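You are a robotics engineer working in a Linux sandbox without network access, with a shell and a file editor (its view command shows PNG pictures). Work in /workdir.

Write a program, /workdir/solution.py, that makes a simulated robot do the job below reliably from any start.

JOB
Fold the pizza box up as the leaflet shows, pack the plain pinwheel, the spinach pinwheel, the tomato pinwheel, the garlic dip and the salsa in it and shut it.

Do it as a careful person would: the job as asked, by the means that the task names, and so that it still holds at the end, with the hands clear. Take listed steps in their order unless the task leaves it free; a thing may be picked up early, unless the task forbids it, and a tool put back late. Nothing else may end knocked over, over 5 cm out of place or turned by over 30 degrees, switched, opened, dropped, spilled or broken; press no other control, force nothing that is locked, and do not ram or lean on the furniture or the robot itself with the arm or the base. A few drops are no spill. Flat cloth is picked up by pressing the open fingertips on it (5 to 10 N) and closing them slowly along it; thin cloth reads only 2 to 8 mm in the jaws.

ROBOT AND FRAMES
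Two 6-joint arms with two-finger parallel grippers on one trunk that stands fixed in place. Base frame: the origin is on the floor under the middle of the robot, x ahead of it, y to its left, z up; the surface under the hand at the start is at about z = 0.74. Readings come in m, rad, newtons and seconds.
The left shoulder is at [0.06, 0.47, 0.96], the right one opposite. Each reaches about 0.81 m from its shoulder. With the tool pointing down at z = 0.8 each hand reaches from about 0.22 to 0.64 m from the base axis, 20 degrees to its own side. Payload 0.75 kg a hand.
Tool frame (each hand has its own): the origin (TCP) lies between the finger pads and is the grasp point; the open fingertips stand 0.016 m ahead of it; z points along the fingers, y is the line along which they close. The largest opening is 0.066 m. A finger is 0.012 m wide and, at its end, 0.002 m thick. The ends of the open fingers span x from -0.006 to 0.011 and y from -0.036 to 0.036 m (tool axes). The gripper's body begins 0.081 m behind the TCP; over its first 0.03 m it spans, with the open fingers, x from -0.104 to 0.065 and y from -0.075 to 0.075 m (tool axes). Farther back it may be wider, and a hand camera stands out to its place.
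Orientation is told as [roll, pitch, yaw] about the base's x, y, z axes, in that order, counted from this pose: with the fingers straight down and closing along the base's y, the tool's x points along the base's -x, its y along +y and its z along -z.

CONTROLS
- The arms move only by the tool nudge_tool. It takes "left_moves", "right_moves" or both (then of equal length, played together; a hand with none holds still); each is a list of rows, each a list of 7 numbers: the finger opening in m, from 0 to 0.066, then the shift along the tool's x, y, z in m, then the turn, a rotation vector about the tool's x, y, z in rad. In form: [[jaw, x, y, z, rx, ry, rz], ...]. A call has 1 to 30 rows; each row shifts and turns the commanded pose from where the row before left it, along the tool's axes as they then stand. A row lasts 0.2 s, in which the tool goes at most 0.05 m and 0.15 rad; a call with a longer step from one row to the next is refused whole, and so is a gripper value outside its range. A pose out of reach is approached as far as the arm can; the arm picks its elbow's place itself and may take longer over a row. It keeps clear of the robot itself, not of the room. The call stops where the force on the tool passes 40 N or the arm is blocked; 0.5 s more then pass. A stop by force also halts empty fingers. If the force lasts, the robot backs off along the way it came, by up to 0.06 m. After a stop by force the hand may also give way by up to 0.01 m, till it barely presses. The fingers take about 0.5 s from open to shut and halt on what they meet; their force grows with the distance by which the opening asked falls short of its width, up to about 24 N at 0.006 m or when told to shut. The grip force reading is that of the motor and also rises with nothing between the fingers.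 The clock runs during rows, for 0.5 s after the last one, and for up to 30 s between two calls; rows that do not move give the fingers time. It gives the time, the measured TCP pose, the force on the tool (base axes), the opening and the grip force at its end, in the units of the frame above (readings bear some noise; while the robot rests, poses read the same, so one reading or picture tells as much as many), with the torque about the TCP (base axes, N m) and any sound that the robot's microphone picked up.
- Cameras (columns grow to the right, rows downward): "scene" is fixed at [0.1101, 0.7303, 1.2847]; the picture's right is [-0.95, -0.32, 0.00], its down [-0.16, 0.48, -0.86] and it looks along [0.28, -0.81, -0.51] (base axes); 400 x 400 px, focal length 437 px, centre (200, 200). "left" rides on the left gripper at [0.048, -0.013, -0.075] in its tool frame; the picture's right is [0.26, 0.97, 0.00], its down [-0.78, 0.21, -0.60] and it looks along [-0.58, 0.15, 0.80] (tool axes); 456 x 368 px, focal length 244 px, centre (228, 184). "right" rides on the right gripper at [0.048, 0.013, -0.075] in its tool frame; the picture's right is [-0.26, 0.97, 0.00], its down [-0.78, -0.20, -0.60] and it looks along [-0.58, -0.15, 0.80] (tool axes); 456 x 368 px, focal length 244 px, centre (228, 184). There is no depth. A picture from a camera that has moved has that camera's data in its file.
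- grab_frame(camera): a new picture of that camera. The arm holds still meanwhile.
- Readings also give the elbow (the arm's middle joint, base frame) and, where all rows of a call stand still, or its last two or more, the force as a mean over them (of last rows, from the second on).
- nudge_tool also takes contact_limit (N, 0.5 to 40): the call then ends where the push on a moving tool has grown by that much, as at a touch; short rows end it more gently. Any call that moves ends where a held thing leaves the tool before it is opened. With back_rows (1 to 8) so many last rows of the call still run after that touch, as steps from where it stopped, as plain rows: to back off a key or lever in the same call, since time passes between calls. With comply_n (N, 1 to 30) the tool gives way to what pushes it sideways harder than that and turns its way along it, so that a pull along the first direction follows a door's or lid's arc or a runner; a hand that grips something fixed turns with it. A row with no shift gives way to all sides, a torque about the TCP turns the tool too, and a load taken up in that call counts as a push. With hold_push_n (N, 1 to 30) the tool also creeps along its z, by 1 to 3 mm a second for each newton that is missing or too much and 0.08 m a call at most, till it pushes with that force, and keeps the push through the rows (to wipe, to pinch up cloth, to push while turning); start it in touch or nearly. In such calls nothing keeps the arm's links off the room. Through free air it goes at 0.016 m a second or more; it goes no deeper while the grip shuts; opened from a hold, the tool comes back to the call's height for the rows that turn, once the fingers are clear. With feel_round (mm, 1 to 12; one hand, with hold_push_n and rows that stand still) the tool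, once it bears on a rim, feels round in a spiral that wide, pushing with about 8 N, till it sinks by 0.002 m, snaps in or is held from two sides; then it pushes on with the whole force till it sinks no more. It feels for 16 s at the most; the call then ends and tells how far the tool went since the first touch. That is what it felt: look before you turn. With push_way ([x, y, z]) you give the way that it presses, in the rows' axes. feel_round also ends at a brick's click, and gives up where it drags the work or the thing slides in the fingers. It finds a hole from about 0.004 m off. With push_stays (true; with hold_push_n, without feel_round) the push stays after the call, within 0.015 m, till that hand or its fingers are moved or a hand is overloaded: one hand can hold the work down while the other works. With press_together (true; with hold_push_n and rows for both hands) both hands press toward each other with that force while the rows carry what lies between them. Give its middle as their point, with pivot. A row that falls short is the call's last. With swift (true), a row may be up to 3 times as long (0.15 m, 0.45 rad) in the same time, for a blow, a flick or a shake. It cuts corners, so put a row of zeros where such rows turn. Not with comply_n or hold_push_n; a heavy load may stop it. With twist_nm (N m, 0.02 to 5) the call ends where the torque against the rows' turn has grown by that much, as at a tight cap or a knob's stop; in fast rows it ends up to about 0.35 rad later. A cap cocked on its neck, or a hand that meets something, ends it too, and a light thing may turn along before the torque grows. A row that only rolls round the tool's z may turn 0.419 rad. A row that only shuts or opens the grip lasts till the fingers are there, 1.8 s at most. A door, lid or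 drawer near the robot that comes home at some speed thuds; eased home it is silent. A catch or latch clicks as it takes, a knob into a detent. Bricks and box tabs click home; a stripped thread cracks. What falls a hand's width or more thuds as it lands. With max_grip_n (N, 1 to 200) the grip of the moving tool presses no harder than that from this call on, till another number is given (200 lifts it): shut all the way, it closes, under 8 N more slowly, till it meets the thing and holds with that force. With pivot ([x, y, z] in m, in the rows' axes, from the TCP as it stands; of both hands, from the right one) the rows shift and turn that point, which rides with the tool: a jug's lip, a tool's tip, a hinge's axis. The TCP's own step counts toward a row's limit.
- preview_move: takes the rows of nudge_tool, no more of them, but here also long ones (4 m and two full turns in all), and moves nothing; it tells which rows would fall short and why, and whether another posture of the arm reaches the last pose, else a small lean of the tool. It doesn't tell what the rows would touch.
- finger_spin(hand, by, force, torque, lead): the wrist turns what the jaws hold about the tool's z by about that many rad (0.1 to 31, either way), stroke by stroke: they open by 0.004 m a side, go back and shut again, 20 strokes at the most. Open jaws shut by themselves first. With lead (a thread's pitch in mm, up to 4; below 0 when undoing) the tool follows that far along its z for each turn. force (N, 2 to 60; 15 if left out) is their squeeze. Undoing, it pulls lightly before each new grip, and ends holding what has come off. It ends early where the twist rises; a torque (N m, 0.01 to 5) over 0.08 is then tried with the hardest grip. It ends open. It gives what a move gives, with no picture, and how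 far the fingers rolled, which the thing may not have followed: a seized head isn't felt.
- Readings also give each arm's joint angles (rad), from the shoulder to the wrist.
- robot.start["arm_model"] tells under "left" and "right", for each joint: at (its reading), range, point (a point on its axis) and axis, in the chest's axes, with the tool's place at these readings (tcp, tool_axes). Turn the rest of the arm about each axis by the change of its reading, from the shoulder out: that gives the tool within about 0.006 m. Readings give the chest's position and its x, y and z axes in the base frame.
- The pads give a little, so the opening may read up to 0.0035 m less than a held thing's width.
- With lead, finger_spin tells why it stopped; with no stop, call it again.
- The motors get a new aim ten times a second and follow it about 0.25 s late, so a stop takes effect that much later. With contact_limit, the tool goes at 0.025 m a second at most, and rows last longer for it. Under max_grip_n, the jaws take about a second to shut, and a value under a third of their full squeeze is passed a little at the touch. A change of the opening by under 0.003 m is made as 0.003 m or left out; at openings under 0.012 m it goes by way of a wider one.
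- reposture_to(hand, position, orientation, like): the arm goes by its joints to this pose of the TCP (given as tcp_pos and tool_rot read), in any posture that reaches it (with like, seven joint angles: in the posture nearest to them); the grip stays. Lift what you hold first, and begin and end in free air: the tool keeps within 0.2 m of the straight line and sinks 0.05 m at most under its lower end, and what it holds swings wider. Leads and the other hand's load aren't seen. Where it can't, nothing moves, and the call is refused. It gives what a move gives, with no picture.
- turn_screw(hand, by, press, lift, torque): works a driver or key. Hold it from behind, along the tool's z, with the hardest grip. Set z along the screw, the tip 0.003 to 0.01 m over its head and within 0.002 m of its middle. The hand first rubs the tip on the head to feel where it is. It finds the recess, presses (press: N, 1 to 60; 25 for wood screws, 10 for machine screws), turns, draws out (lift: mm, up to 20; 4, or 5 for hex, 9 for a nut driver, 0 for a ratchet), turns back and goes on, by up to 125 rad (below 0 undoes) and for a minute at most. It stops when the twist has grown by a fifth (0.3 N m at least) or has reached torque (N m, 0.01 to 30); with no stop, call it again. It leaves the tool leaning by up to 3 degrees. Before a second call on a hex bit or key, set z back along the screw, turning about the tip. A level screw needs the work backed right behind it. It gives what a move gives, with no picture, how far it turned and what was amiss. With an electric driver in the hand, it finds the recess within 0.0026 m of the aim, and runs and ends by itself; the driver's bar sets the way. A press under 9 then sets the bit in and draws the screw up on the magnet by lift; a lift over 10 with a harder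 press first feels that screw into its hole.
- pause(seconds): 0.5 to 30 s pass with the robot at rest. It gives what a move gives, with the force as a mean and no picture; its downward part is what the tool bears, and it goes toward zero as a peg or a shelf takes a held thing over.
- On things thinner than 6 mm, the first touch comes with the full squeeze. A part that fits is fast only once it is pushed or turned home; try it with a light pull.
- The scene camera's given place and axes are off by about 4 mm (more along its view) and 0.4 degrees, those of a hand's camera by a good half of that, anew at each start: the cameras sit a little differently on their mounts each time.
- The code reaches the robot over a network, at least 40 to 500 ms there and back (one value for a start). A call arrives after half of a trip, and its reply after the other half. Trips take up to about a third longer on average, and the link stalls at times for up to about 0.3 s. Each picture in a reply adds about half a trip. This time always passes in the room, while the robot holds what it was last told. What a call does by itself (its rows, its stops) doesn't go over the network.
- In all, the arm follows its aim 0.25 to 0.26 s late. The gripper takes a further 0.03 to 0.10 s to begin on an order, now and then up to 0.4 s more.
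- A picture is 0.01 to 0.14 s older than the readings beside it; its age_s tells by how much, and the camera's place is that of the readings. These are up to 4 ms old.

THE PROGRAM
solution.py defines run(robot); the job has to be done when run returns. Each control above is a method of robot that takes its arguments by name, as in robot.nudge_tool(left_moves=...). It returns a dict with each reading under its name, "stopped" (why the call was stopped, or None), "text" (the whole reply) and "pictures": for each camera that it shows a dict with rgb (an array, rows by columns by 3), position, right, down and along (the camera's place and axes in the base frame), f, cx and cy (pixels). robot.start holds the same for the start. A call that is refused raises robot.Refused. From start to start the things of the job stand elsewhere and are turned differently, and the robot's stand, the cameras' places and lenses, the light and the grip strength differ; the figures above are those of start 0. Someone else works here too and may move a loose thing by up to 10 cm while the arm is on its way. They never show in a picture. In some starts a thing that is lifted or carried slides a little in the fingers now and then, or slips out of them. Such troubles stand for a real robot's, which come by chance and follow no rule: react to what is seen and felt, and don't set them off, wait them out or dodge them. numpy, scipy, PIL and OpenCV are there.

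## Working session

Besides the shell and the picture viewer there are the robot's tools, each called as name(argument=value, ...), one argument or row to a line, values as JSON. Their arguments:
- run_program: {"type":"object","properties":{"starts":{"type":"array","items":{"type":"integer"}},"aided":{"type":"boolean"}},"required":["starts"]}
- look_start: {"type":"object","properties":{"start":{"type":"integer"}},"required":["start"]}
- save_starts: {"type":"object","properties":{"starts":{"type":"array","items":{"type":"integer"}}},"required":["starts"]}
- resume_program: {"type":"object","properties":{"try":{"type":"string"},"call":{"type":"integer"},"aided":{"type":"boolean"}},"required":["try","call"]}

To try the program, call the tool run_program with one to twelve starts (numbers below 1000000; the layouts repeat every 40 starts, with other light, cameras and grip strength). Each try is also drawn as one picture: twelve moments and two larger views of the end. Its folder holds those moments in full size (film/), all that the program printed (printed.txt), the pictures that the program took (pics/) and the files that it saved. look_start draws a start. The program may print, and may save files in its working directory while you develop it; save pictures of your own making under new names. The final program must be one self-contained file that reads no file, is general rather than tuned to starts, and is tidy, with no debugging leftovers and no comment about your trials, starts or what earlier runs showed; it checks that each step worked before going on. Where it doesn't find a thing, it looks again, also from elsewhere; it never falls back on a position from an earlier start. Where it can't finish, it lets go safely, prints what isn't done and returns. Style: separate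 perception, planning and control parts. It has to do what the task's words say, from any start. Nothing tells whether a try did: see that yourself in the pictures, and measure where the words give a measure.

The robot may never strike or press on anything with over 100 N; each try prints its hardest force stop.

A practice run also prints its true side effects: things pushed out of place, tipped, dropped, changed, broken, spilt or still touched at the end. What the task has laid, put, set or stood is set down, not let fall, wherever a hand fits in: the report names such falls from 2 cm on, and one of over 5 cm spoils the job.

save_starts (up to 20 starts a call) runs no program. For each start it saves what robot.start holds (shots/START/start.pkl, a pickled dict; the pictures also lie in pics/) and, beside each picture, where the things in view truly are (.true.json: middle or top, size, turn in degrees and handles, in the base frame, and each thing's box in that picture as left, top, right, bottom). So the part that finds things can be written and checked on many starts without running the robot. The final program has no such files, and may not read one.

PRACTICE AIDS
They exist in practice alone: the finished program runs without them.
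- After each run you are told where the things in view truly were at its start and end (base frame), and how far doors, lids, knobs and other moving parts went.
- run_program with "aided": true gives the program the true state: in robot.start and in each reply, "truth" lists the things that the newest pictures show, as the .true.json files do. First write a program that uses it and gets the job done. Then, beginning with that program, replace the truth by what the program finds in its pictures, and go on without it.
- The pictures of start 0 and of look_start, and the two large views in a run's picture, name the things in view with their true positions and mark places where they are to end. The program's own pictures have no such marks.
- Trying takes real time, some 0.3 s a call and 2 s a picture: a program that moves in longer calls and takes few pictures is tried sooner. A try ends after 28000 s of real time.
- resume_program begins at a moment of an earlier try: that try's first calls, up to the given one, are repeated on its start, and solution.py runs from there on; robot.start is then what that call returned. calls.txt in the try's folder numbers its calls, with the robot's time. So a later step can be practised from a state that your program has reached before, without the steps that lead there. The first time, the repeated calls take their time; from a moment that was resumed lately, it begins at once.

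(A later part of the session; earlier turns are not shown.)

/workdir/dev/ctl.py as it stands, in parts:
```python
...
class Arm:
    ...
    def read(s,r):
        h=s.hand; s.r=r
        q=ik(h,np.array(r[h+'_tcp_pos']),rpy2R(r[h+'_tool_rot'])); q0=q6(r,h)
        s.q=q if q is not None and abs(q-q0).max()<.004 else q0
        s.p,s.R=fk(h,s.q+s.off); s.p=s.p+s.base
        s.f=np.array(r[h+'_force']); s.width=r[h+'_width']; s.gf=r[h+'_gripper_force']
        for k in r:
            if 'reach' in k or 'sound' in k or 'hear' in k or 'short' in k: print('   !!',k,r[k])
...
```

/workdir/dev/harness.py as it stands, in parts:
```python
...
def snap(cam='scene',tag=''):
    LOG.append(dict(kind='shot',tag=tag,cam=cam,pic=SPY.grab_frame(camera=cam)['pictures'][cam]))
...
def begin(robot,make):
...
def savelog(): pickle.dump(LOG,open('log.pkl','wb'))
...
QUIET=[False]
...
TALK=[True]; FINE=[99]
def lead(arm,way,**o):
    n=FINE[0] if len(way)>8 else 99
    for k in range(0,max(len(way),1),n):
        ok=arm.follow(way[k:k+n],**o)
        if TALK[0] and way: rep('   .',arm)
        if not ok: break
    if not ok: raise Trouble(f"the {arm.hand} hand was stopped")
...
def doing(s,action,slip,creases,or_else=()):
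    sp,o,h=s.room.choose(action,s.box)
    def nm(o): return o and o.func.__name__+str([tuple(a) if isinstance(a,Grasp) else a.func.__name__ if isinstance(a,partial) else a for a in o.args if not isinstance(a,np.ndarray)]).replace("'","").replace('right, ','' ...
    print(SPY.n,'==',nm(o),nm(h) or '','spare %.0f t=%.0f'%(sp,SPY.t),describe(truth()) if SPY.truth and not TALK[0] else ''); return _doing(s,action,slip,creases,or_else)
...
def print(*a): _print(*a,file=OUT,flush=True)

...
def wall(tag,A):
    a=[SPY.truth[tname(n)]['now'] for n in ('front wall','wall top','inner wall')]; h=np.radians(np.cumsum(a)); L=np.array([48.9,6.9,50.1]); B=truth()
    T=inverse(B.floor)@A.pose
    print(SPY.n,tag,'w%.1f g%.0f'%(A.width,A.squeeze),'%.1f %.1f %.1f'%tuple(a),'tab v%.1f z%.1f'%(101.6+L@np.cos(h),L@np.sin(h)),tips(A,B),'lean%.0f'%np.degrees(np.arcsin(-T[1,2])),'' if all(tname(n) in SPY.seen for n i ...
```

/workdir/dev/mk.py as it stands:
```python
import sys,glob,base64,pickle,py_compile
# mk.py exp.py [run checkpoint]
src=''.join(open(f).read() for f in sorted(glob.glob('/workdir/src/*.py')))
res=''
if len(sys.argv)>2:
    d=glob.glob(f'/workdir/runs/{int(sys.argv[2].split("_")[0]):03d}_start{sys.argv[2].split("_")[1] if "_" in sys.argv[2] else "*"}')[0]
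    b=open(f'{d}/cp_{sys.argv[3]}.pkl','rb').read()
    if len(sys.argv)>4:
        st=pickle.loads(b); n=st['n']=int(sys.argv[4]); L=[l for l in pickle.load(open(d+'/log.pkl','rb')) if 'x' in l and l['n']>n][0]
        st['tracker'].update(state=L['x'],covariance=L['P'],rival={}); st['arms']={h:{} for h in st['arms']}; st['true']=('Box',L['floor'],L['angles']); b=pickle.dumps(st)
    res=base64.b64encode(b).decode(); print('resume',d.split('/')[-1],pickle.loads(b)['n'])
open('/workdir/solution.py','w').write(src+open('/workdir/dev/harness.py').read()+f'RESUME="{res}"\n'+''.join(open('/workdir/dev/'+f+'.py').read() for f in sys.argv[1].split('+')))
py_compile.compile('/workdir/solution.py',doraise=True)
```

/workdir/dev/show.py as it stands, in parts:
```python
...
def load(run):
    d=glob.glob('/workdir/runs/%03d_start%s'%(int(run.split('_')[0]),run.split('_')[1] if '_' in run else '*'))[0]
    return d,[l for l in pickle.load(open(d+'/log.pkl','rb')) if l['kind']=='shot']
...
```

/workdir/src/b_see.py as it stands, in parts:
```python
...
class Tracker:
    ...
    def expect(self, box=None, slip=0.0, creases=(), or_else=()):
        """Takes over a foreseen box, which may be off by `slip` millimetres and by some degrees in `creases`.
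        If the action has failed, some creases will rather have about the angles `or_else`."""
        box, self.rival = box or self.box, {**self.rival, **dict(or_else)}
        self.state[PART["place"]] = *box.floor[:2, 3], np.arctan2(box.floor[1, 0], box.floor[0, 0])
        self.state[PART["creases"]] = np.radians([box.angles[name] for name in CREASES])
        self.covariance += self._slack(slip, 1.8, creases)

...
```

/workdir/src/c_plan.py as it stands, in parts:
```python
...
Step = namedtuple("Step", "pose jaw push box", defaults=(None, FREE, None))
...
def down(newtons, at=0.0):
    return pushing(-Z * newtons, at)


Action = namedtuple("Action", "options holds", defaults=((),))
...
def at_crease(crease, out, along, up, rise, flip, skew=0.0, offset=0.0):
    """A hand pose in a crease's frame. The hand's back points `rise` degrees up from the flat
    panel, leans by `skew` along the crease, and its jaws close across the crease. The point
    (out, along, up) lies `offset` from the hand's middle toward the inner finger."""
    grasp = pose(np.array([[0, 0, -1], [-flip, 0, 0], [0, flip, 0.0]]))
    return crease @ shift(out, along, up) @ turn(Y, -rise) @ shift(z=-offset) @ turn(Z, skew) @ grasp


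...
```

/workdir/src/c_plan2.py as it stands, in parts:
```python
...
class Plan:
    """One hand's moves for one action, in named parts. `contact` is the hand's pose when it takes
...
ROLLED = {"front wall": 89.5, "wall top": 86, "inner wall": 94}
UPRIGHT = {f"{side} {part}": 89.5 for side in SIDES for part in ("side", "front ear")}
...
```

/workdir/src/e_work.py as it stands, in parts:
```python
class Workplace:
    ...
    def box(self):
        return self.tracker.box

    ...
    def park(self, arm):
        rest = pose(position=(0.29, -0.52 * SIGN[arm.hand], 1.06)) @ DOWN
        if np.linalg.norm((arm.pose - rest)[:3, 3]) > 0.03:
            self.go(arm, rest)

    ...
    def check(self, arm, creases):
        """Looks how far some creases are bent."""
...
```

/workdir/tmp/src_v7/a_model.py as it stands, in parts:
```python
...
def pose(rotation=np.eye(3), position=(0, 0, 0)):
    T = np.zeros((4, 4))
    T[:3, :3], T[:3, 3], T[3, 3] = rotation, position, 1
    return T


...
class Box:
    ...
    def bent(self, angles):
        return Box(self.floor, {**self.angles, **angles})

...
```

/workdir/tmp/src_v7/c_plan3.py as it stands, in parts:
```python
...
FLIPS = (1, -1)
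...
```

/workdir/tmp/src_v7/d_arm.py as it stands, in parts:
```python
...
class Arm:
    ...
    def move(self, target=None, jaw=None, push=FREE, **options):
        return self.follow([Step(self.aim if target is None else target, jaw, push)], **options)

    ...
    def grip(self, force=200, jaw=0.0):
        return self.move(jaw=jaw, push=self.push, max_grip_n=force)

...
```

```bash
cd /workdir && cat > dev/h13.py <<'E'
def clamp(along,flip,box):
    crease=box.crease('front wall')
    def at(z,jaw,lean=0,f=0): return Step(at_crease(crease,-4,along,z,90+lean,flip),jaw,down(f))
    p=Plan('right','front wall',at(14,9).pose,box,near=[at(85,34),at(20,34),at(14,34)],leave=[at(3.5,30),at(80,30)])
    p.at=at
    return p
def run(robot):
    W=begin(robot,Job); QUIET[0]=True; TALK[0]=False; LIMIT[0]=SPY.t+300
    try:
        W.tracker.expect(W.box.bent({**ROLLED,**UPRIGHT}),4); W.park(W.left); W.check(W.right,['front wall','inner wall'])
        with W.doing(Action([partial(clamp,a,f) for a in (0,-30) for f in FLIPS]),4,{}) as (A,plan):
            snap(); wall('start',A)
            W.lead(A,plan['near']); wall('near',A)
            for z0 in (14,24):
                W.lead(A,[plan.at(z0,18)])
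                A.grip(); wall('grip',A)
                for f in (6,12,18,24,30):
                    W.lead(A,[plan.at(z0,0,0,f)]); wall('push%d'%f,A)
                    if W.clicks>=2: break
                A.move(jaw=18); wall('open',A)
                if W.clicks>=2: break
        wall('left',A); print(W.clicks)
    except (Trouble,Enough) as t: print('TROUBLE',repr(t))
    finally: savelog()
E
python3 dev/mk.py h13 64_8 b 296
```

```text
resume 064_start8 296
```

resume_program(
  try="064_start8",
  call=296,
  aided=true,
)

```text
start 8: the program ran to its end; ended at 786 s after 28 calls; force stops 1, the hardest at 52 N; side effects: none; picture: runs/066_start8/film.png
truly, at the start (base frame, m): pizza box middle [0.406, -0.125, 0.741], turned 177.0 degrees; plain pinwheel middle [0.316, 0.146, 0.754], turned 89.0 degrees; pizza box inside top [0.406, -0.127, 0.743], turned 177.0 degrees; spinach pinwheel middle [0.401, 0.145, 0.754], turned 159.0 degrees; tomato pinwheel middle [0.486, 0.144, 0.754], turned -131.0 degrees; garlic dip middle [0.357, 0.228, 0.754], turned -91.0 degrees; salsa middle [0.447, 0.227, 0.754], turned -91.0 degrees; small orange t-shirt middle [0.472, 0.418, 0.772], its own corners (two of the hem, then the upper outer ends) [[0.551, 0.423, 0.741], [0.479, 0.415, 0.741], [0.422, 0.517, 0.741], [0.527, 0.342, 0.741]], the middle of its top edge [0.388, 0.441, 0.745], 20% lying open; black serving tray middle [0.402, 0.186, 0.746], turned -91.0 degrees; pizza box right side middle [0.285, -0.118, 0.741], turned to 0.0 degrees (shut 90.0, open 0.0); pizza box right front ear middle [0.292, 0.009, 0.741], turned to -0.0 degrees (shut 90.0, open 0.0); pizza box front wall middle [0.413, 0.001, 0.741], turned to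 -0.0 degrees (shut 90.0, open 0.0); pizza box right back ear middle [0.278, -0.243, 0.741], turned to 0.0 degrees (shut 90.0, open 0.0); pizza box wall top middle [0.415, 0.029, 0.741], turned to -0.0 degrees (shut 90.0, open 0.0); pizza box inner wall middle [0.416, 0.056, 0.741], turned to 0.0 degrees (shut 90.0, open 0.0); pizza box back wall middle [0.398, -0.251, 0.741], turned to -0.0 degrees (shut 90.0, open 0.0)
truly, at the end (base frame, m): pizza box middle [0.395, -0.158, 0.741], turned -180.0 degrees; plain pinwheel middle [0.316, 0.146, 0.754], turned 89.0 degrees; pizza box inside top [0.395, -0.159, 0.743], turned -180.0 degrees; spinach pinwheel middle [0.401, 0.145, 0.754], turned 159.0 degrees; tomato pinwheel middle [0.486, 0.144, 0.754], turned -131.0 degrees; garlic dip middle [0.357, 0.228, 0.754], turned -91.0 degrees; salsa middle [0.447, 0.227, 0.754], turned -91.0 degrees; pizza box wall top middle [0.394, -0.059, 0.791], turned to 79.6 degrees (shut 90.0, open 0.0); pizza box inner wall middle [0.394, -0.063, 0.768], turned to 99.5 degrees (shut 90.0, open 0.0); pizza box front wall middle [0.394, -0.056, 0.766], turned to 89.5 degrees (shut 90.0, open 0.0); pizza box right front ear middle [0.326, -0.06, 0.767], turned to 89.6 degrees (shut 90.0, open 0.0); pizza box right side middle [0.298, -0.158, 0.766], turned to 88.8 degrees (shut 90.0, open 0.0); pizza box left side middle [0.492, -0.157, 0.766], turned to 88.8 degrees (shut 90.0, open 0.0); pizza box back wall middle [0.396, -0.284, 0.742], turned to 0.0 degrees (shut 90.0, open 0.0); black serving tray middle [0.402, 0.186, 0.746], turned -91.0 degrees; pizza box left back ear middle [0.494, -0.282, 0.766], turned to -2.5 degrees (shut 90.0, open 0.0)
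truly, parts that move: pizza box right side turns from 90 (shut) to 0 (open) degrees: 0 at the start, 0 to 89.2 on the way, 88.8 at the end; pizza box right front ear turns from 90 (shut) to 0 (open) degrees: -0 at the start, -0 to 89.6 on the way, 89.6 at the end; pizza box front wall turns from 90 (shut) to 0 (open) degrees: -0 at the start, -0 to 89.9 on the way, 89.5 at the end; pizza box right back ear turns from 90 (shut) to 0 (open) degrees: 0 at the start, -3 to 0 on the way, -3 at the end; pizza box wall top turns from 90 (shut) to 0 (open) degrees: -0 at the start, -0 to 79.6 on the way, 79.6 at the end; pizza box inner wall turns from 90 (shut) to 0 (open) degrees: 0 at the start, 0 to 108.6 on the way, 99.5 at the end; pizza box back wall turns from 90 (shut) to 0 (open) degrees: -0 at the start, -0 to 0.1 on the way, 0 at the end; pizza box left front ear turns from 90 (shut) to 0 (open) degrees: 89.6 at the start, 89.6 to 89.6 on the way, 89.6 at the end
```

```bash
cd /workdir && cat runs/066*/out.txt
```

```text
310 == clamp[0, 1]  spare 14 t=764 [395 -154 0.5d] FW=90 WT=70 IW=109 FS=89 FFE=90 FBE=-2 NS=89 NFE=90 NBE=-3
314 start w34.0 g0 89.8 69.7 108.6 tab v93.6 z1.2 (-1 113 86.0) (-1 79 86.1) lean0  
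315 near w34.0 g0 89.8 69.7 108.6 tab v93.6 z1.2 (-1 113 13.8) (-2 79 13.9) lean0  
317 grip w8.4 g22 89.9 73.1 107.1 tab v95.2 z0.8 (-2 101 12.9) (-2 93 12.9) lean-0  
318 push6 w8.4 g22 89.8 73.1 107.1 tab v95.2 z0.8 (-2 101 12.9) (-2 93 12.9) lean-0  
319 push12 w8.4 g22 89.8 73.2 107.0 tab v95.2 z0.8 (-2 101 12.9) (-2 93 12.9) lean0  
320 push18 w8.4 g22 89.8 73.6 106.6 tab v95.2 z0.8 (-2 101 12.8) (-2 93 12.8) lean0  
321 push24 w8.4 g22 89.8 75.8 104.5 tab v95.2 z0.5 (-2 101 12.5) (-2 93 12.5) lean-0  
322 push30 w8.6 g22 89.9 79.5 101.0 tab v95.3 z0.1 (-2 101 12.1) (-2 93 12.1) lean-0  
   !! 323 heard click, click
   STOP 323 stopped in row 1 (right hand): the force on the tool passed its limit at 52 N (the readings are from after the stop); th
323 open w18.4 g0 89.5 79.6 99.5 tab v94.0 z0.1 (-6 102 2.1) (-6 84 2.4) lean1  
324 left w30.6 g0 89.5 79.6 99.5 tab v94.0 z0.1 (-3 117 81.0) (-3 87 81.2) lean0  
2
```

```bash
cd /workdir && python3 - <<'E'
s=open('dev/h13.py').read()
a=s.index("            for z0 in (14,24):"); b=s.index("        wall('left',A)")
s=s[:a]+'''            for g in (8,12,16):
                W.lead(A,[plan.at(14,18)])
                A.grip(g); wall('grip%d'%g,A)
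                for f in (10,15,20,25,30):
                    W.lead(A,[plan.at(14,0,0,f)]); wall('push%d'%f,A)
                    if W.clicks>=2 or A.pose[2,3]<.745: break
                W.lead(A,[Step(A.pose,0)]); wall('ease',A)
                A.move(jaw=18); wall('open',A)
                if W.clicks>=2: break
'''+s[b:]
open('dev/h13.py','w').write(s)
E
python3 dev/mk.py h13 64_8 b 296
```

```text
resume 064_start8 296
```

resume_program(
  try="064_start8",
  call=296,
  aided=true,
)

```text
start 8: the program ran to its end; ended at 786 s after 26 calls; force stops 0; side effects: none; picture: runs/067_start8/film.png
truly, at the start (base frame, m): pizza box middle [0.406, -0.125, 0.741], turned 177.0 degrees; plain pinwheel middle [0.316, 0.146, 0.754], turned 89.0 degrees; pizza box inside top [0.406, -0.127, 0.743], turned 177.0 degrees; spinach pinwheel middle [0.401, 0.145, 0.754], turned 159.0 degrees; tomato pinwheel middle [0.486, 0.144, 0.754], turned -131.0 degrees; garlic dip middle [0.357, 0.228, 0.754], turned -91.0 degrees; salsa middle [0.447, 0.227, 0.754], turned -91.0 degrees; small orange t-shirt middle [0.472, 0.418, 0.772], its own corners (two of the hem, then the upper outer ends) [[0.551, 0.423, 0.741], [0.479, 0.415, 0.741], [0.422, 0.517, 0.741], [0.527, 0.342, 0.741]], the middle of its top edge [0.388, 0.441, 0.745], 20% lying open; black serving tray middle [0.402, 0.186, 0.746], turned -91.0 degrees; pizza box right side middle [0.285, -0.118, 0.741], turned to 0.0 degrees (shut 90.0, open 0.0); pizza box right front ear middle [0.292, 0.009, 0.741], turned to -0.0 degrees (shut 90.0, open 0.0); pizza box front wall middle [0.413, 0.001, 0.741], turned to -0.0 degrees (shut 90.0, open 0.0); pizza box right back ear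 middle [0.278, -0.243, 0.741], turned to 0.0 degrees (shut 90.0, open 0.0); pizza box wall top middle [0.415, 0.029, 0.741], turned to -0.0 degrees (shut 90.0, open 0.0); pizza box inner wall middle [0.416, 0.056, 0.741], turned to 0.0 degrees (shut 90.0, open 0.0); pizza box back wall middle [0.398, -0.251, 0.741], turned to -0.0 degrees (shut 90.0, open 0.0)
truly, at the end (base frame, m): pizza box middle [0.395, -0.156, 0.742], turned -180.0 degrees; plain pinwheel middle [0.316, 0.146, 0.754], turned 89.0 degrees; pizza box inside top [0.395, -0.158, 0.743], turned -180.0 degrees; spinach pinwheel middle [0.401, 0.145, 0.754], turned 159.0 degrees; tomato pinwheel middle [0.486, 0.144, 0.754], turned -131.0 degrees; garlic dip middle [0.357, 0.228, 0.754], turned -91.0 degrees; salsa middle [0.447, 0.227, 0.754], turned -91.0 degrees; pizza box wall top middle [0.394, -0.057, 0.791], turned to 80.0 degrees (shut 90.0, open 0.0); pizza box inner wall middle [0.394, -0.061, 0.768], turned to 99.1 degrees (shut 90.0, open 0.0); pizza box front wall middle [0.394, -0.054, 0.766], turned to 89.5 degrees (shut 90.0, open 0.0); pizza box right front ear middle [0.327, -0.058, 0.766], turned to 89.6 degrees (shut 90.0, open 0.0); pizza box right side middle [0.298, -0.157, 0.766], turned to 89.2 degrees (shut 90.0, open 0.0); pizza box left side middle [0.492, -0.155, 0.766], turned to 89.1 degrees (shut 90.0, open 0.0); pizza box back wall middle [0.396, -0.282, 0.742], turned to -0.0 degrees (shut 90.0, open 0.0); pizza box left back ear middle [0.494, -0.281, 0.766], turned to -2.5 degrees (shut 90.0, open 0.0); black serving tray middle [0.402, 0.186, 0.746], turned -91.0 degrees
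truly, parts that move: pizza box right side turns from 90 (shut) to 0 (open) degrees: 0 at the start, 0 to 89.2 on the way, 89.2 at the end; pizza box right front ear turns from 90 (shut) to 0 (open) degrees: -0 at the start, -0 to 89.6 on the way, 89.6 at the end; pizza box front wall turns from 90 (shut) to 0 (open) degrees: -0 at the start, -0 to 89.9 on the way, 89.5 at the end; pizza box right back ear turns from 90 (shut) to 0 (open) degrees: 0 at the start, -3 to 0 on the way, -3 at the end; pizza box wall top turns from 90 (shut) to 0 (open) degrees: -0 at the start, -0 to 80.2 on the way, 80 at the end; pizza box inner wall turns from 90 (shut) to 0 (open) degrees: 0 at the start, 0 to 109.2 on the way, 99.1 at the end; pizza box back wall turns from 90 (shut) to 0 (open) degrees: -0 at the start, -0 to -0 on the way, -0 at the end; pizza box left front ear turns from 90 (shut) to 0 (open) degrees: 89.6 at the start, 89.6 to 89.6 on the way, 89.6 at the end
```

```bash
cd /workdir && cat runs/067*/out.txt
```

```text
310 == clamp[0, 1]  spare 14 t=764 [395 -154 0.5d] FW=90 WT=70 IW=109 FS=89 FFE=90 FBE=-2 NS=89 NFE=90 NBE=-3
314 start w34.0 g0 89.8 69.7 108.6 tab v93.6 z1.2 (-1 113 86.0) (-2 79 86.0) lean0  
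315 near w34.0 g0 89.8 69.7 108.6 tab v93.6 z1.2 (-1 112 12.9) (-2 78 13.0) lean0  
317 grip8 w9.7 g12 89.9 69.4 109.2 tab v93.9 z1.3 (-2 102 12.1) (-2 92 12.1) lean0  
318 push10 w8.9 g10 89.7 78.6 101.8 tab v95.2 z0.2 (-2 102 11.2) (-2 93 11.2) lean0  
   !! 319 heard click, click
319 push15 w9.1 g10 89.6 80.2 100.2 tab v95.2 z0.0 (-2 102 10.1) (-2 93 10.1) lean0  
320 ease w8.7 g10 89.6 80.2 100.2 tab v95.2 z0.0 (-2 102 9.6) (-2 93 9.6) lean0  
321 open w17.9 g0 89.5 80.0 99.1 tab v94.0 z0.1 (-2 106 9.6) (-2 88 9.7) lean0  
322 left w29.8 g0 89.5 80.0 99.1 tab v94.0 z0.1 (-5 114 81.4) (-5 84 81.4) lean-0  
2
```

```bash
cd /workdir; for s in 41 45 9 4; do echo "--- $s"; grep -E "==|click" runs/064_start$s/out.txt | grep -E "WT=[6-9]|click|roll_over" | sed -E 's/ (FS|FFE|FBE|NS|NFE|NBE|FWi|NWi|FL)=-?[0-9]+//g' | cut -c1-190; done
```

```text
--- 41
247 == roll_over[40, -1, 15] hold_down[(30, -35, 1.3), 34, -90, 66.0] spare 14 t=641 [383 -134 3.8d] FW=28
300 == hold_down[(0, 98, 52), 0, -90, 66.0]  spare 14 t=728 [381 -134 3.7d] FW=90 WT=78 IW=101
   !! 306 heard click, click
--- 45
260 == roll_over[40, -1, 15] hold_down[(30, -35, 1.3), 34, -90, 66.0] spare 11 t=622 [383 -135 4.7d] FW=27
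314 == hold_down[(0, 98, 52), 0, -90, 66.0]  spare 14 t=715 [383 -136 4.6d] FW=90 WT=76 IW=103
   !! 320 heard click, click
--- 9
254 == roll_over[40, -1, 15] hold_down[(30, -35, 1.3), 34, -90, 66.0] spare 11 t=609 [375 -154 0.3d] FW=24
   !! 297 heard click, click
--- 4
251 == roll_over[40, -1, 15] hold_down[(30, -35, 1.3), 34, -90, 66.0] spare 14 t=662 [387 -153 -0.0d] FW=27
307 == hold_down[(0, 98, 52), 0, -90, 66.0]  spare 14 t=763 [388 -153 0.1d] FW=90 WT=77 IW=102
   !! 313 heard click, click
```

```bash
cd /workdir && cat > /tmp/wt.py <<'E'
import pickle,sys
for s in sys.argv[1:]:
    L=pickle.load(open(f'runs/{s}/log.pkl','rb')); last=None; o=[]
    for l in L:
        if l['kind']=='shot' and 'angles' in l:
            w=round(l['angles']['wall top'])
            if w>60 and w!=last: o.append('%d:%d'%(l['n'],w)); last=w
    print(s,' '.join(o))
E
python3 /tmp/wt.py 064_start41 064_start45 064_start9 064_start4 063_start2 063_start7; grep "==" runs/064_start45/out.txt | sed -n '18,40p' | cut -c1-170
```

```text
064_start41 292:78 315:91 367:90 378:83 448:88 457:91
064_start45 306:76 329:92 374:91 384:78
064_start9 303:80 337:84 347:85 364:84 375:82
064_start4 299:77 322:90 371:89 386:78
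063_start2 296:78 317:90 338:91 363:90 377:89
063_start7 289:77 304:80 318:93 365:92 379:91 393:82 596:83
229 == handling[(far side, 27, 0, 1, 0, 84), slide]  spare 14 t=542 [381 -176 -5.2d] FS=84 FFE=82 FBE=-3 NS=82 NFE=80 NBE=-3
237 == handling[(near side, 30, 65, 1, 35, None), tip] hold_down[left, (0, 135, 1.3), 30, 100, 14] spare 14 t=558 [383 -134 4.7d] FS=85 FFE=82 FBE=-3 NS=82 NFE=80 NBE=-3
260 == roll_over[40, -1, 15] hold_down[(30, -35, 1.3), 34, -90, 66.0] spare 11 t=622 [383 -135 4.7d] FW=27 FS=84 FFE=83 FBE=-2 NS=81 NFE=80 NBE=-3
314 == hold_down[(0, 98, 52), 0, -90, 66.0]  spare 14 t=715 [383 -136 4.6d] FW=90 WT=76 IW=103 FS=89 FFE=90 FBE=-2 NS=88 NFE=90 NBE=-3
324 == handling[(far back ear, 36, 4, 1, 102, None), bend] hold_down[left, (-30, 38, 1.3), 32, 90, 66.0] spare 14 t=739 [383 -135 4.5d] FBE=-2 NBE=-3
343 == handling[(near back ear, 36, -4, 1, -102, None), bend] hold_down[left, (40, 36, 1.3), 37, 98, 66.0] spare 10 t=799 [383 -136 4.8d] FBE=85 NBE=-3
364 == handling[(front wall, 27, 0, 1, 0, None), slide]  spare 14 t=855 [383 -135 7.5d] FBE=85 NBE=84
374 == handling[(front wall, 27, 0, -1, 0, None), tip]  spare 14 t=881 [373 -101 5.4d] FBE=85 NBE=84
387 == handling[(far wing, 22, -54, 1, -78, None), bend] hold_down[left, (0, 10, 1.3), 32, 100, 66.0] spare 14 t=926 [372 -100 5.6d] BW=26 FBE=86 NBE=84
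403 == handling[(far wing, 26, 0, 1, 0, 84), bend] hold_down[left, (0, 10, 1.3), 32, 100, 66.0] spare 14 t=970 [372 -101 5.5d] BW=26 L=-3 FBE=86 FWi=62 NBE=84
419 == handling[(near wing, 22, 54, 1, 78, None), bend] hold_down[left, (0, 10, 1.3), 32, 100, 66.0] spare 14 t=1015 [373 -103 5.6d] BW=28 FBE=85 FWi=84 NBE=84
434 == handling[(near wing, 26, 0, 1, 0, 84), bend] hold_down[left, (0, 10, 1.3), 32, 100, 66.0] spare 14 t=1056 [373 -104 5.6d] BW=26 L=-2 FBE=85 FWi=84 NBE=84 NWi=63
449 == handling[(flap, 20, 0, 1, 0, None), bend] hold_down[left, (-30, 38, 1.3), 32, 90, 66.0] spare 14 t=1099 [372 -105 5.3d] BW=26 FBE=85 FWi=84 NBE=84 NWi=85
466 == lid_push[False, 0, 0] hold_down[left, (0, 10, 1.3), 32, 100, 66.0] spare 14 t=1148 [372 -105 5.1d] BW=22 FL=82 FBE=85 FWi=84 NBE=84 NWi=85
487 == ferry plain pinwheel t=1201
502 == ferry spinach pinwheel t=1226
516 == ferry tomato pinwheel t=1251
530 == ferry garlic dip t=1273
545 == ferry salsa t=1300
561 == lid_push[True, 0, 0] flap_tuck[0, 36] spare 14 t=1325 [372 -106 5.3d] BW=40 L=9 FL=82 FBE=86 FWi=84 NBE=85 NWi=85
578 == hold_down[(0, 45, 49), 10, -90, 66.0]  spare 14 t=1366 [373 -102 5.3d] BW=90 L=92 FL=89 FBE=86 FWi=84 NBE=90 NWi=88
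```

```bash
cd /workdir && for s in 13 3 10; do echo "--- $s"; awk '/roll_over/{f=1} f' runs/064_start$s/out.txt | sed -E 's/ (FBE|NBE)=-?[0-9]+//g; s/\(the readings.*//' | cut -c1-200 | head -26; done
```

```text
--- 13
237 == roll_over[40, -1, 15] hold_down[(30, -35, 1.3), 34, -90, 66.0] spare -1 t=650 [382 -161 -0.9d] FW=24 FS=84 FFE=82 NS=78 NFE=82
   STOP 265 stopped in row 1 (left hand): the held thing left the tool; the commanded pose is now the measured one
   STOP 268 stopped in row 1 (left hand): the held thing left the tool; the commanded pose is now the measured one
   STOP 271 stopped in row 1 (left hand): the held thing left the tool; the commanded pose is now the measured one
   STOP 274 stopped in row 1 (left hand): the held thing left the tool; the commanded pose is now the measured one
   STOP 278 stopped in row 1 (left hand): the held thing left the tool; the commanded pose is now the measured one
   STOP 280 stopped in row 1 (right hand): the force on the tool passed its limit at 40 N 
roll the front wall over: the left hand was stopped; trying again
295 == hold_down[(0, 98, 52), 0, -90, 66.0]  spare 14 t=768 [382 -159 -1.4d] FW=90 WT=70 IW=106 FS=89 FFE=90 NS=89 NFE=90
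303 == hold_down[(45, 98, 52), 0, -90, 66.0]  spare 14 t=791 [383 -159 -1.5d] FW=90 WT=70 IW=106 FS=89 FFE=90 NS=89 NFE=90
308 == hold_down[(-45, 98, 52), 0, -90, 66.0]  spare 14 t=800 [383 -159 -1.6d] FW=90 WT=70 IW=105 FS=89 FFE=90 NS=89 NFE=90
323 == hold_down[(0, 98, 52), 0, -90, 66.0]  spare 14 t=824 [383 -159 -1.6d] FW=90 WT=70 IW=105 FS=89 FFE=90 NS=89 NFE=90
328 == hold_down[(45, 98, 52), 0, -90, 66.0]  spare 14 t=835 [383 -158 -1.7d] FW=90 WT=70 IW=105 FS=89 FFE=90 NS=89 NFE=90
333 == hold_down[(-45, 98, 52), 0, -90, 66.0]  spare 14 t=844 [383 -158 -1.7d] FW=89 WT=71 IW=104 FS=89 FFE=90 NS=89 NFE=90
348 == hold_down[(0, 98, 52), 0, -90, 66.0]  spare 14 t=871 [383 -158 -1.7d] FW=89 WT=71 IW=103 FS=89 FFE=90 NS=88 NFE=90
353 == hold_down[(45, 98, 52), 0, -90, 66.0]  spare 14 t=884 [383 -158 -1.7d] FW=89 WT=72 IW=102 FS=89 FFE=90 NS=88 NFE=90
358 == hold_down[(-45, 98, 52), 0, -90, 66.0]  spare 14 t=892 [383 -158 -1.8d] FW=89 WT=72 IW=100 FS=89 FFE=90 NS=88 NFE=90
367   #86 r uncl m119 s0.8 z1 err -0 3 0.3d WT=73+18~4 IW=99+3~4 FFE=90-6~1 NFE=90-6~1
373 == hold_down[(0, 98, 52), 0, -90, 66.0]  spare 14 t=918 [383 -158 -1.6d] FW=89 WT=73 IW=99 FS=88 FFE=90 NS=88 NFE=90
378 == hold_down[(45, 98, 52), 0, -90, 66.0]  spare 14 t=927 [383 -158 -1.7d] FW=89 WT=74 IW=97 FS=88 FFE=90 NS=88 NFE=90
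383 == hold_down[(-45, 98, 52), 0, -90, 66.0]  spare 14 t=936 [383 -158 -1.9d] FW=89 WT=75 IW=95 FS=88 FFE=90 NS=88 NFE=90
390   #93 r diff m100 s6.5 z2 err 0 8 1.5d FW=53+29~2 WT=54+33~5 IW=62+43~5 FFE=87-4~2 NFE=86-3~2
400 == roll_over[40, 1, 15] hold_down[(30, -35, 1.3), 34, -90, 66.0] spare 10 t=969 [383 -158 -1.9d] FW=53 WT=54 IW=62 FS=86 FFE=87 NS=86 NFE=86
   STOP 405 stopped in row 15 (left hand): the force on the tool passed its limit at 47 N 
roll the front wall over: the left arm was stopped on its way; trying again
TROUBLE Trouble('could not roll the front wall over')
--- 3
289 == roll_over[40, -1, 15] hold_down[(30, -35, 1.3), 34, -90, 66.0] spare 7 t=804 [343 -174 -0.5d] FW=27 FS=82 FFE=81 NS=83 NFE=83
   STOP 317 stopped in row 2 (right hand): the force on the tool passed its limit at 45 N 
roll the front wall over: the left hand was stopped; trying again
332 == roll_over[40, -1, 15] hold_down[(30, -35, 1.3), 34, -90, 66.0] spare 10 t=904 [344 -174 -0.6d] FW=52 WT=52 IW=26 FS=87 FFE=85 NS=86 NFE=88
   STOP 355 stopped in row 2 (left hand): the held thing left the tool; the commanded pose is now the measured one
   STOP 362 stopped in row 1 (left hand): the held thing left the tool; the commanded pose is now the measured one
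   STOP 366 stopped in row 1 (left hand): the held thing left the tool; the commanded pose is now the measured one
   STOP 370 stopped in row 1 (right hand): the force on the tool passed its limit at 40 N 
roll the front wall over: the left hand was stopped; trying again
383   #84 r uncl m70 s0.1 z0 err 7 2 -0.2d WT=70+14~3 IW=105-10~3
385 == hold_down[(0, 98, 52), 0, -90, 66.0]  spare 14 t=1007 [344 -175 -0.4d] FW=90 WT=70 IW=105 FS=89 FFE=90 NS=88 NFE=90
393 == hold_down[(45, 98, 52), 0, -90, 66.0]  spare 14 t=1034 [344 -175 -0.5d] FW=89 WT=70 IW=104 FS=89 FFE=90 NS=88 NFE=90
398 == hold_down[(-45, 98, 52), 0, -90, 66.0]  spare 14 t=1043 [344 -175 -0.5d] FW=89 WT=71 IW=103 FS=88 FFE=90 NS=88 NFE=90
413 == hold_down[(0, 98, 52), 0, -90, 66.0]  spare 14 t=1073 [344 -175 -0.5d] FW=89 WT=72 IW=102 FS=88 FFE=90 NS=88 NFE=90
418 == hold_down[(45, 98, 52), 0, -90, 66.0]  spare 14 t=1085 [344 -175 -0.3d] FW=89 WT=73 IW=100 FS=88 FFE=90 NS=88 NFE=90
423 == hold_down[(-45, 98, 52), 0, -90, 66.0]  spare 14 t=1095 [344 -175 -0.3d] FW=89 WT=74 IW=98 FS=88 FFE=90 NS=88 NFE=90
439 == roll_over[40, -1, 15] hold_down[(30, -35, 1.3), 34, -90, 66.0] spare 14 t=1134 [344 -174 -0.3d] FW=52 WT=52 IW=60 FS=87 FFE=85 NS=86 NFE=88
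   STOP 448 stopped in row 20 (left hand): the force on the tool passed its limit at 40 N 
roll the front wall over: the left arm was stopped on its way; trying again
462 == roll_over[40, -1, 15] hold_down[(30, -35, 1.3), 34, -90, 66.0] spare 14 t=1190 [344 -175 -0.3d] FW=48 WT=61 IW=58 FS=88 FFE=87 NS=88 NFE=88
   STOP 469 stopped in row 19 (left hand): the force on the tool passed its limit at 40 N 
roll the front wall over: the left arm was stopped on its way; trying again
TROUBLE Trouble('could not roll the front wall over')
--- 10
248 == roll_over[40, -1, 15] hold_down[(30, -35, 1.3), 34, -90, 66.0] spare 8 t=609 [372 -150 5.6d] FW=27 FS=84 FFE=83 NS=81 NFE=81
   STOP 273 stopped in row 1 (left hand): the held thing left the tool; the commanded pose is now the measured one
   STOP 280 stopped in row 1 (left hand): the held thing left the tool; the commanded pose is now the measured one
   STOP 283 stopped in row 1 (left hand): the held thing left the tool; the commanded pose is now the measured one
   STOP 286 stopped in row 1 (left hand): the held thing left the tool; the commanded pose is now the measured one
   STOP 287 stopped in row 1 (left hand): the held thing left the tool; the commanded pose is now the measured one
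   STOP 290 stopped in row 1 (left hand): the held thing left the tool; the commanded pose is now the measured one
   STOP 293 stopped in row 1 (left hand): the held thing left the tool; the commanded pose is now the measured one
   STOP 294 stopped in row 1 (left hand): the held thing left the tool; the commanded pose is now the measured one
309 == roll_over[40, -1, 27] hold_down[(30, -35, 1.3), 34, -90, 66.0] spare 14 t=709 [372 -148 4.9d] FW=52 WT=51 IW=64 FS=86 FFE=88 NS=85 NFE=86
   STOP 337 stopped in row 1 (left hand): the held thing left the tool; the commanded pose is now the measured one
   STOP 352 stopped in row 3 (right hand): the force on the tool passed its limit at 43 N 
roll the front wall over: the inner wall does not go home; trying again
365 == roll_over[40, -1, 27] hold_down[(0, -35, 1.3), 34, -90, 66.0] spare 6 t=810 [375 -166 5.8d] FW=55 WT=31 IW=70 FS=86 FFE=88 NS=85 NFE=86
roll the front wall over: the left hand finds no free way; trying again
370 == roll_over[40, -1, 27] hold_down[(0, -35, 1.3), 34, -90, 66.0] spare 6 t=824 [375 -166 6.1d] FW=52 WT=31 IW=70 FS=86 FFE=88 NS=85 NFE=86
roll the front wall over: the left hand finds no free way; trying again
372 == roll_over[40, -1, 27] hold_down[(0, -35, 1.3), 34, -90, 66.0] spare 6 t=832 [375 -167 6.2d] FW=52 WT=31 IW=70 FS=86 FFE=88 NS=85 NFE=86
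roll the front wall over: the left hand finds no free way; trying again
374 == roll_over[40, -1, 27] hold_down[(0, -35, 1.3), 34, -90, 66.0] spare 5 t=839 [375 -167 6.1d] FW=52 WT=31 IW=70 FS=86 FFE=88 NS=85 NFE=86
roll the front wall over: the left hand finds no free way; trying again
TROUBLE Trouble('could not roll the front wall over')
```

```bash
cd /workdir && cat dev/moves.py; python3 dev/moves.py 064_start13 237 275
```

```text
# moves.py run n0 n1 : moves and looks between two calls
import sys,glob,pickle,numpy as np
np.set_printoptions(precision=0,suppress=True,linewidth=170)
run=sys.argv[1]; d=glob.glob('/workdir/runs/%03d_start%s'%(int(run.split('_')[0]),run.split('_')[1] if '_' in run else '*'))[0]
k=-1
for l in pickle.load(open(d+'/log.pkl','rb')):
    k+=l['kind']=='shot'
    if int(sys.argv[2])<=l.get('n',-1)<=int(sys.argv[3]):
        if l['kind']=='shot': print(l['n'],'#%d'%k,l['tag'])
        else: print(l['n'],l['hand'][0],'rows',l['rows'],'err',l['err'],'f',np.array(l['f']),'q',np.degrees(l['q']))Traceback (most recent call last):
  File "/workdir/dev/moves.py", line 4, in <module>
    run=sys.argv[1]; d=glob.glob('/workdir/runs/%03d_start%s'%(int(run.split('_')[0]),run.split('_')[1] if '_' in run else '*'))[0]
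                       ~~~~~~~~~~~~~~~~~~~~~~~~~~~~~~~~~~~~~~~~~~~~~~~~~~~~~~~~~~~~~~~~~~~~~~~~~~~~~~~~~~~~~~~~~~~~~~~~~~~~~~~~~^^^
IndexError: list index out of range
```

```bash
cd /workdir && cat > /tmp/mv.py <<'E'
import sys,pickle,numpy as np
np.set_printoptions(precision=0,suppress=True,linewidth=170)
for l in pickle.load(open('/workdir/runs/'+sys.argv[1]+'/log.pkl','rb')):
    if int(sys.argv[2])<=l.get('n',-1)<=int(sys.argv[3]) and l['kind']=='move':
        print(l['n'],l['hand'][0],l['rows'],'e',l['err'],'push',l['push'][0],'f',np.array(l['f']))
E
python3 /tmp/mv.py 064_start13 240 284; python3 /tmp/mv.py 064_start3 292 320; sed -n '265,283p' runs/064_start13/calls.txt | cut -c1-200
```

```text
240 r 10 e [ 0. -0. -0.] push [0. 0. 0.] f [-2.  0. -5.]
242 r 8 e [-2.  2.  1.] push [  0.   0. -21.] f [-1.  3. 27.]
244 l 35 e [-1.  1. -1.] push [0. 0. 0.] f [ 1. -1.  2.]
246 l 14 e [-12.  -9.   1.] push [-0. -5. -2.] f [-5. 11.  3.]
247 l 1 e [-12. -10.   4.] push [-0. -4. -3.] f [-5. 10.  5.]
248 l 1 e [-9. -6.  0.] push [-0. -1. -3.] f [-5. 10.  7.]
249 l 1 e [-3.  0. -2.] push [-0.  1. -3.] f [-5. 10.  7.]
250 l 1 e [ 1.  3. -3.] push [ 0.  2. -3.] f [-5.  9.  6.]
251 l 1 e [ 1. -1. -0.] push [-0. -1. -7.] f [-0.  5.  8.]
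252 l 1 e [-1. -0. -0.] push [-1.  2. -7.] f [-1.  4. 11.]
253 l 1 e [-1.  3. -2.] push [-1.  2. -9.] f [-0.  5. 11.]
254 l 1 e [-1.  2. -2.] push [ -0.   1. -12.] f [-1.  3. 13.]
255 l 1 e [-1.  2.  1.] push [  0.   0. -14.] f [-2.  4. 16.]
256 l 1 e [-1.  2.  2.] push [  1.  -1. -15.] f [-3.  8. 20.]
257 l 1 e [-1.  2.  2.] push [  3.  -4. -18.] f [-6. 10. 22.]
258 l 1 e [-1.  3.  4.] push [  0.   1. -11.] f [-5.  9. 18.]
259 l 1 e [ 3. -1.  7.] push [  2.  -2. -12.] f [-4. 11. 18.]
260 l 1 e [ 5. -4. 10.] push [  2.  -3. -13.] f [-5. 11. 19.]
261 l 2 e [ 5. -5. 14.] push [  2.  -4. -12.] f [-5. 14. 20.]
262 l 1 e [-4. -1. -3.] push [ 0.  0. -5.] f [-5. 12.  4.]
263 l 1 e [-6. -4. -1.] push [ 0.  0. -4.] f [-3.  7.  3.]
264 l 1 e [-6. -5.  0.] push [ 0.  0. -4.] f [-2.  4.  5.]
267 l 1 e [-6. -5.  1.] push [ 0.  0. -2.] f [-8. 13.  6.]
270 l 1 e [-5. -5.  1.] push [ 0.  0. -2.] f [  4. -10.  -2.]
273 l 1 e [-7. -5.  1.] push [ 0.  0. -2.] f [-6. 10.  5.]
276 l 1 e [-5. -3.  1.] push [ 0.  0. -2.] f [-6. 10.  6.]
277 l 1 e [-5. -4.  1.] push [ 0.  0. -2.] f [  3. -10.  -3.]
281 l 1 e [0. 0. 0.] push [0. 0. 0.] f [-3.  6.  0.]
282 l 1 e [ 0. -1.  0.] push [0. 0. 0.] f [ 0. -1.  0.]
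283 l 3 e [-1.  1. -3.] push [0. 0. 0.] f [  6. -15.  -4.]
284 r 10 e [-1. -1. -1.] push [0. 0. 0.] f [ 6.  3. -4.]
292 r 22 e [-1.  1.  0.] push [0. 0. 0.] f [ 7.  4. -4.]
294 r 8 e [-3.  1.  1.] push [  0.   0. -21.] f [-4.  0. 35.]
296 l 37 e [-1.  1. -1.] push [0. 0. 0.] f [1. 1. 1.]
298 l 12 e [-0. -0. -1.] push [0. 0. 0.] f [-7.  6.  2.]
300 l 12 e [-0. -0. -1.] push [0. 0. 0.] f [ 7. -6. -5.]
302 l 14 e [-9. -5.  1.] push [ 0. -5. -2.] f [-3. 11.  2.]
303 l 1 e [-9. -7.  4.] push [ 0. -4. -3.] f [-4. 10.  5.]
304 l 1 e [-8. -5.  1.] push [ 1. -3. -4.] f [-4.  8.  6.]
305 l 1 e [-3. -1. -1.] push [ 1. -1. -4.] f [-3.  9.  6.]
306 l 1 e [-2.  2. -2.] push [ 1.  0. -5.] f [-4.  9.  6.]
307 l 1 e [-1. -1.  1.] push [ 0. -1. -7.] f [-2.  6.  7.]
308 l 1 e [-2.  2. -5.] push [ 0.  0. -9.] f [-1.  5.  8.]
309 l 1 e [-2.  2. -4.] push [-0.  0. -9.] f [-0.  3.  7.]
310 l 1 e [-2.  1. -2.] push [ -0.   1. -10.] f [-1.  3.  9.]
311 l 1 e [-2.  1. -0.] push [  0.   1. -11.] f [-2.  4. 13.]
312 l 1 e [-2.  2.  1.] push [  1.   1. -12.] f [-3.  6. 14.]
313 l 1 e [-2.  2.  1.] push [  1.  -1. -13.] f [-3.  5. 17.]
314 l 1 e [-2.  3.  1.] push [ -0.   1. -11.] f [-3.  6. 14.]
315 l 1 e [0. 2. 2.] push [  1.  -0. -10.] f [-5. 12. 15.]
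316 l 1 e [1. 1. 5.] push [  2.  -3. -10.] f [-7. 17. 18.]
318 l 2 e [0. 0. 0.] push [0. 0. 0.] f [  6. -18.  -0.]
319 l 1 e [ 0. -2.  5.] push [0. 0. 0.] f [  6. -17.  -2.]
320 l 3 e [2. 1. 7.] push [0. 0. 0.] f [  5. -17.  -2.]
265 727.6 s nudge_tool
266 728.5 s nudge_tool
267 729.4 s nudge_tool
268 731.1 s nudge_tool
269 732.5 s nudge_tool
270 733.5 s nudge_tool
271 735.1 s nudge_tool
272 736.0 s nudge_tool
273 736.9 s nudge_tool
274 738.6 s nudge_tool
275 739.5 s nudge_tool
276 740.8 s nudge_tool
277 742.2 s nudge_tool
278 743.6 s nudge_tool
279 744.5 s nudge_tool
280 745.5 s nudge_tool
281 746.5 s nudge_tool
282 747.7 s nudge_tool
283 749.0 s nudge_tool
```

```bash
cd /workdir && python3 /tmp/mv.py 064_start10 250 300; python3 /tmp/mv.py 064_start9 258 298 | tail -22
```

```text
250 l 33 e [-1.  0. -1.] push [0. 0. 0.] f [5. 0. 4.]
251 r 13 e [ 0.  1. -1.] push [0. 0. 0.] f [-6. -3.  2.]
253 r 8 e [0. 1. 1.] push [  0.   0. -21.] f [-2.  4. 29.]
255 l 38 e [-3. -1. -0.] push [0. 0. 0.] f [ 2. -0.  2.]
257 l 14 e [-10.  -5.   1.] push [ 0. -5. -2.] f [-5. 12.  2.]
258 l 1 e [-9. -8.  2.] push [ 0. -4. -3.] f [-3.  9.  4.]
259 l 1 e [-8. -4.  1.] push [ 0. -1. -3.] f [-5. 10.  6.]
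260 l 1 e [-5. -1. -1.] push [ 1. -1. -4.] f [-5.  8.  6.]
261 l 1 e [-1.  1. -2.] push [ 1.  0. -4.] f [-6.  8.  6.]
262 l 1 e [-1. -2.  2.] push [ 0. -1. -7.] f [-2.  7.  9.]
263 l 1 e [-2.  1. -4.] push [ 0.  0. -9.] f [-2.  4.  9.]
264 l 1 e [-2.  2. -6.] push [ -0.   1. -10.] f [-1.  6. 10.]
265 l 1 e [-2.  0. -1.] push [ -1.   2. -10.] f [-2.  5. 12.]
266 l 1 e [-2. -0.  1.] push [ -1.   2. -11.] f [-1.  3. 13.]
267 l 1 e [-2.  1.  3.] push [ -0.   2. -12.] f [-3.  5. 16.]
268 l 1 e [-2.  0.  3.] push [  1.   0. -14.] f [-4.  5. 18.]
269 l 1 e [-3.  4.  6.] push [ -0.   1. -11.] f [-8. 16. 21.]
270 l 1 e [-0. -0.  6.] push [  2.  -3. -13.] f [-8. 15. 20.]
271 l 1 e [ 1. -2. 10.] push [  2.  -4. -13.] f [-9. 24. 26.]
272 l 2 e [ 2. -3. 12.] push [  2.  -4. -11.] f [-7. 19. 23.]
275 l 1 e [-4.  2. -9.] push [ 0.  0. -5.] f [  8. -19.  -3.]
276 l 1 e [-4.  1. -3.] push [ 0.  0. -4.] f [-3.  6. 11.]
277 l 1 e [-4.  0.  0.] push [ 0.  0. -4.] f [-8. 18. 15.]
278 l 1 e [-3. -3.  0.] push [ 0.  0. -2.] f [  6. -20.  -1.]
279 l 1 e [-3. -4. -0.] push [ 0.  0. -2.] f [  7. -20.   1.]
282 l 1 e [-3. -4.  0.] push [ 0.  0. -2.] f [-2.  1.  6.]
285 l 1 e [-4. -3.  0.] push [ 0.  0. -2.] f [-5.  8.  5.]
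288 l 1 e [-4. -1.  1.] push [ 0.  0. -2.] f [-6. 13.  7.]
289 l 1 e [-3. -1.  1.] push [ 0.  0. -2.] f [ 1. -4. -0.]
292 l 1 e [-2. -0.  0.] push [ 0.  0. -2.] f [-8. 18. 11.]
295 l 1 e [-2. -1.  1.] push [ 0.  0. -2.] f [  5. -15.   0.]
296 l 1 e [-2. -1.  1.] push [ 0.  0. -2.] f [  6. -14.   0.]
297 l 6 e [-3.  0.  0.] push [0. 0. 0.] f [ 2. -4. -4.]
298 r 10 e [10. 16. 35.] push [0. 0. 0.] f [ 6.  3. -3.]
300 r 26 e [1. 0. 1.] push [0. 0. 0.] f [-6. -6.  2.]
269 l 1 e [-2.  1. -2.] push [-0.  1. -8.] f [-2.  6.  9.]
270 l 1 e [-2.  4. -5.] push [ -0.   1. -10.] f [-1.  6. 10.]
271 l 1 e [-2.  1. -2.] push [  0.   0. -11.] f [-4.  7. 13.]
272 l 1 e [-2.  0.  0.] push [  0.   0. -12.] f [-3.  6. 16.]
273 l 1 e [-2.  2.  2.] push [  1.   0. -13.] f [-5.  9. 18.]
274 l 1 e [-2.  1.  2.] push [  2.  -2. -15.] f [-7. 12. 20.]
275 l 1 e [-2.  2.  2.] push [ -0.   1. -11.] f [-3.  6. 15.]
276 l 1 e [0. 0. 3.] push [  1.  -1. -10.] f [-4. 10. 16.]
277 l 1 e [ 2. -2.  6.] push [  2.  -2. -11.] f [-5. 12. 17.]
278 l 2 e [ -3.  -1. -13.] push [  2.  -4. -11.] f [-5. 12.  5.]
279 l 1 e [-5. -0. -7.] push [ 0.  0. -5.] f [-5. 12.  2.]
280 l 1 e [-6. -3. -3.] push [ 0.  0. -4.] f [-4. 15.  6.]
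281 l 1 e [-6. -3. -0.] push [ 0.  0. -4.] f [-7. 14.  9.]
284 l 1 e [-6. -4.  0.] push [ 0.  0. -2.] f [-8. 14.  8.]
287 l 1 e [-4. -3.  0.] push [ 0.  0. -2.] f [  4. -16.   7.]
288 l 1 e [-4. -3.  0.] push [ 0.  0. -2.] f [  6. -18.  -2.]
289 l 1 e [-4. -4.  1.] push [ 0.  0. -2.] f [ 3. -9. -0.]
292 l 1 e [-0.  0.  0.] push [ 0.  0. -2.] f [ 1. -3. 11.]
293 l 1 e [-1. -3.  0.] push [ 0.  0. -2.] f [  8. -20.  -4.]
294 l 1 e [-1. -4.  1.] push [ 0.  0. -2.] f [  7. -17.   0.]
297 l 1 e [-1. -4.  0.] push [ 0.  0. -2.] f [-2.  3.  4.]
298 l 1 e [-1. -4.  0.] push [ 0.  0. -2.] f [-3.  5.  6.]
```

```bash
cd /workdir && cat > dev/tray.py <<'E'
# tray.py run... : when did non-box things move
import pickle,sys,numpy as np
for s in sys.argv[1:]:
    L=pickle.load(open(f'/workdir/runs/{s}/log.pkl','rb')); last={}; o=[]
    for l in L:
        if l['kind']=='shot' and 'truth' in l:
            for n,t in l['truth'].items():
                if 'tray' in n or 'shirt' in n or 'leaf' in n:
                    p=np.r_[np.array(t['centre'][:2])*1e3,t.get('yaw',0)]
                    if n in last and np.abs(p-last[n][1]).max()>2.5: o.append('%s %d->%d %s->%s box %s'%(n[-5:],last[n][0],l['n'],np.round(last[n][1]),np.round(p),np.round(l['floor'][:2,3]*1e3)))
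                    last[n]=l['n'],p
    print(s,*o,sep='\n  ')
E
python3 dev/tray.py 064_start{13,18,3,6,10,56,8,19,41,45,9,4}
```

```text
064_start13
   tray 48->181 [398.  90. -98.]->[397.  94. -97.] box [ 377. -209.]
   tray 192->213 [397.  94. -97.]->[390. 131. -91.] box [ 384. -162.]
064_start18
   tray 190->211 [404.  89. -98.]->[405. 109. -94.] box [ 371. -182.]
064_start3
   tray 44->241 [445. 144.  96.]->[440. 162.  92.] box [ 368. -231.]
064_start6
   tray 50->251 [390. 156. -84.]->[391. 163. -87.] box [ 375. -175.]
064_start10
064_start56
064_start8
064_start19
064_start41
064_start45
064_start9
   tray 206->231 [501. 124.  95.]->[504. 137.  90.] box [ 377. -156.]
064_start4
```

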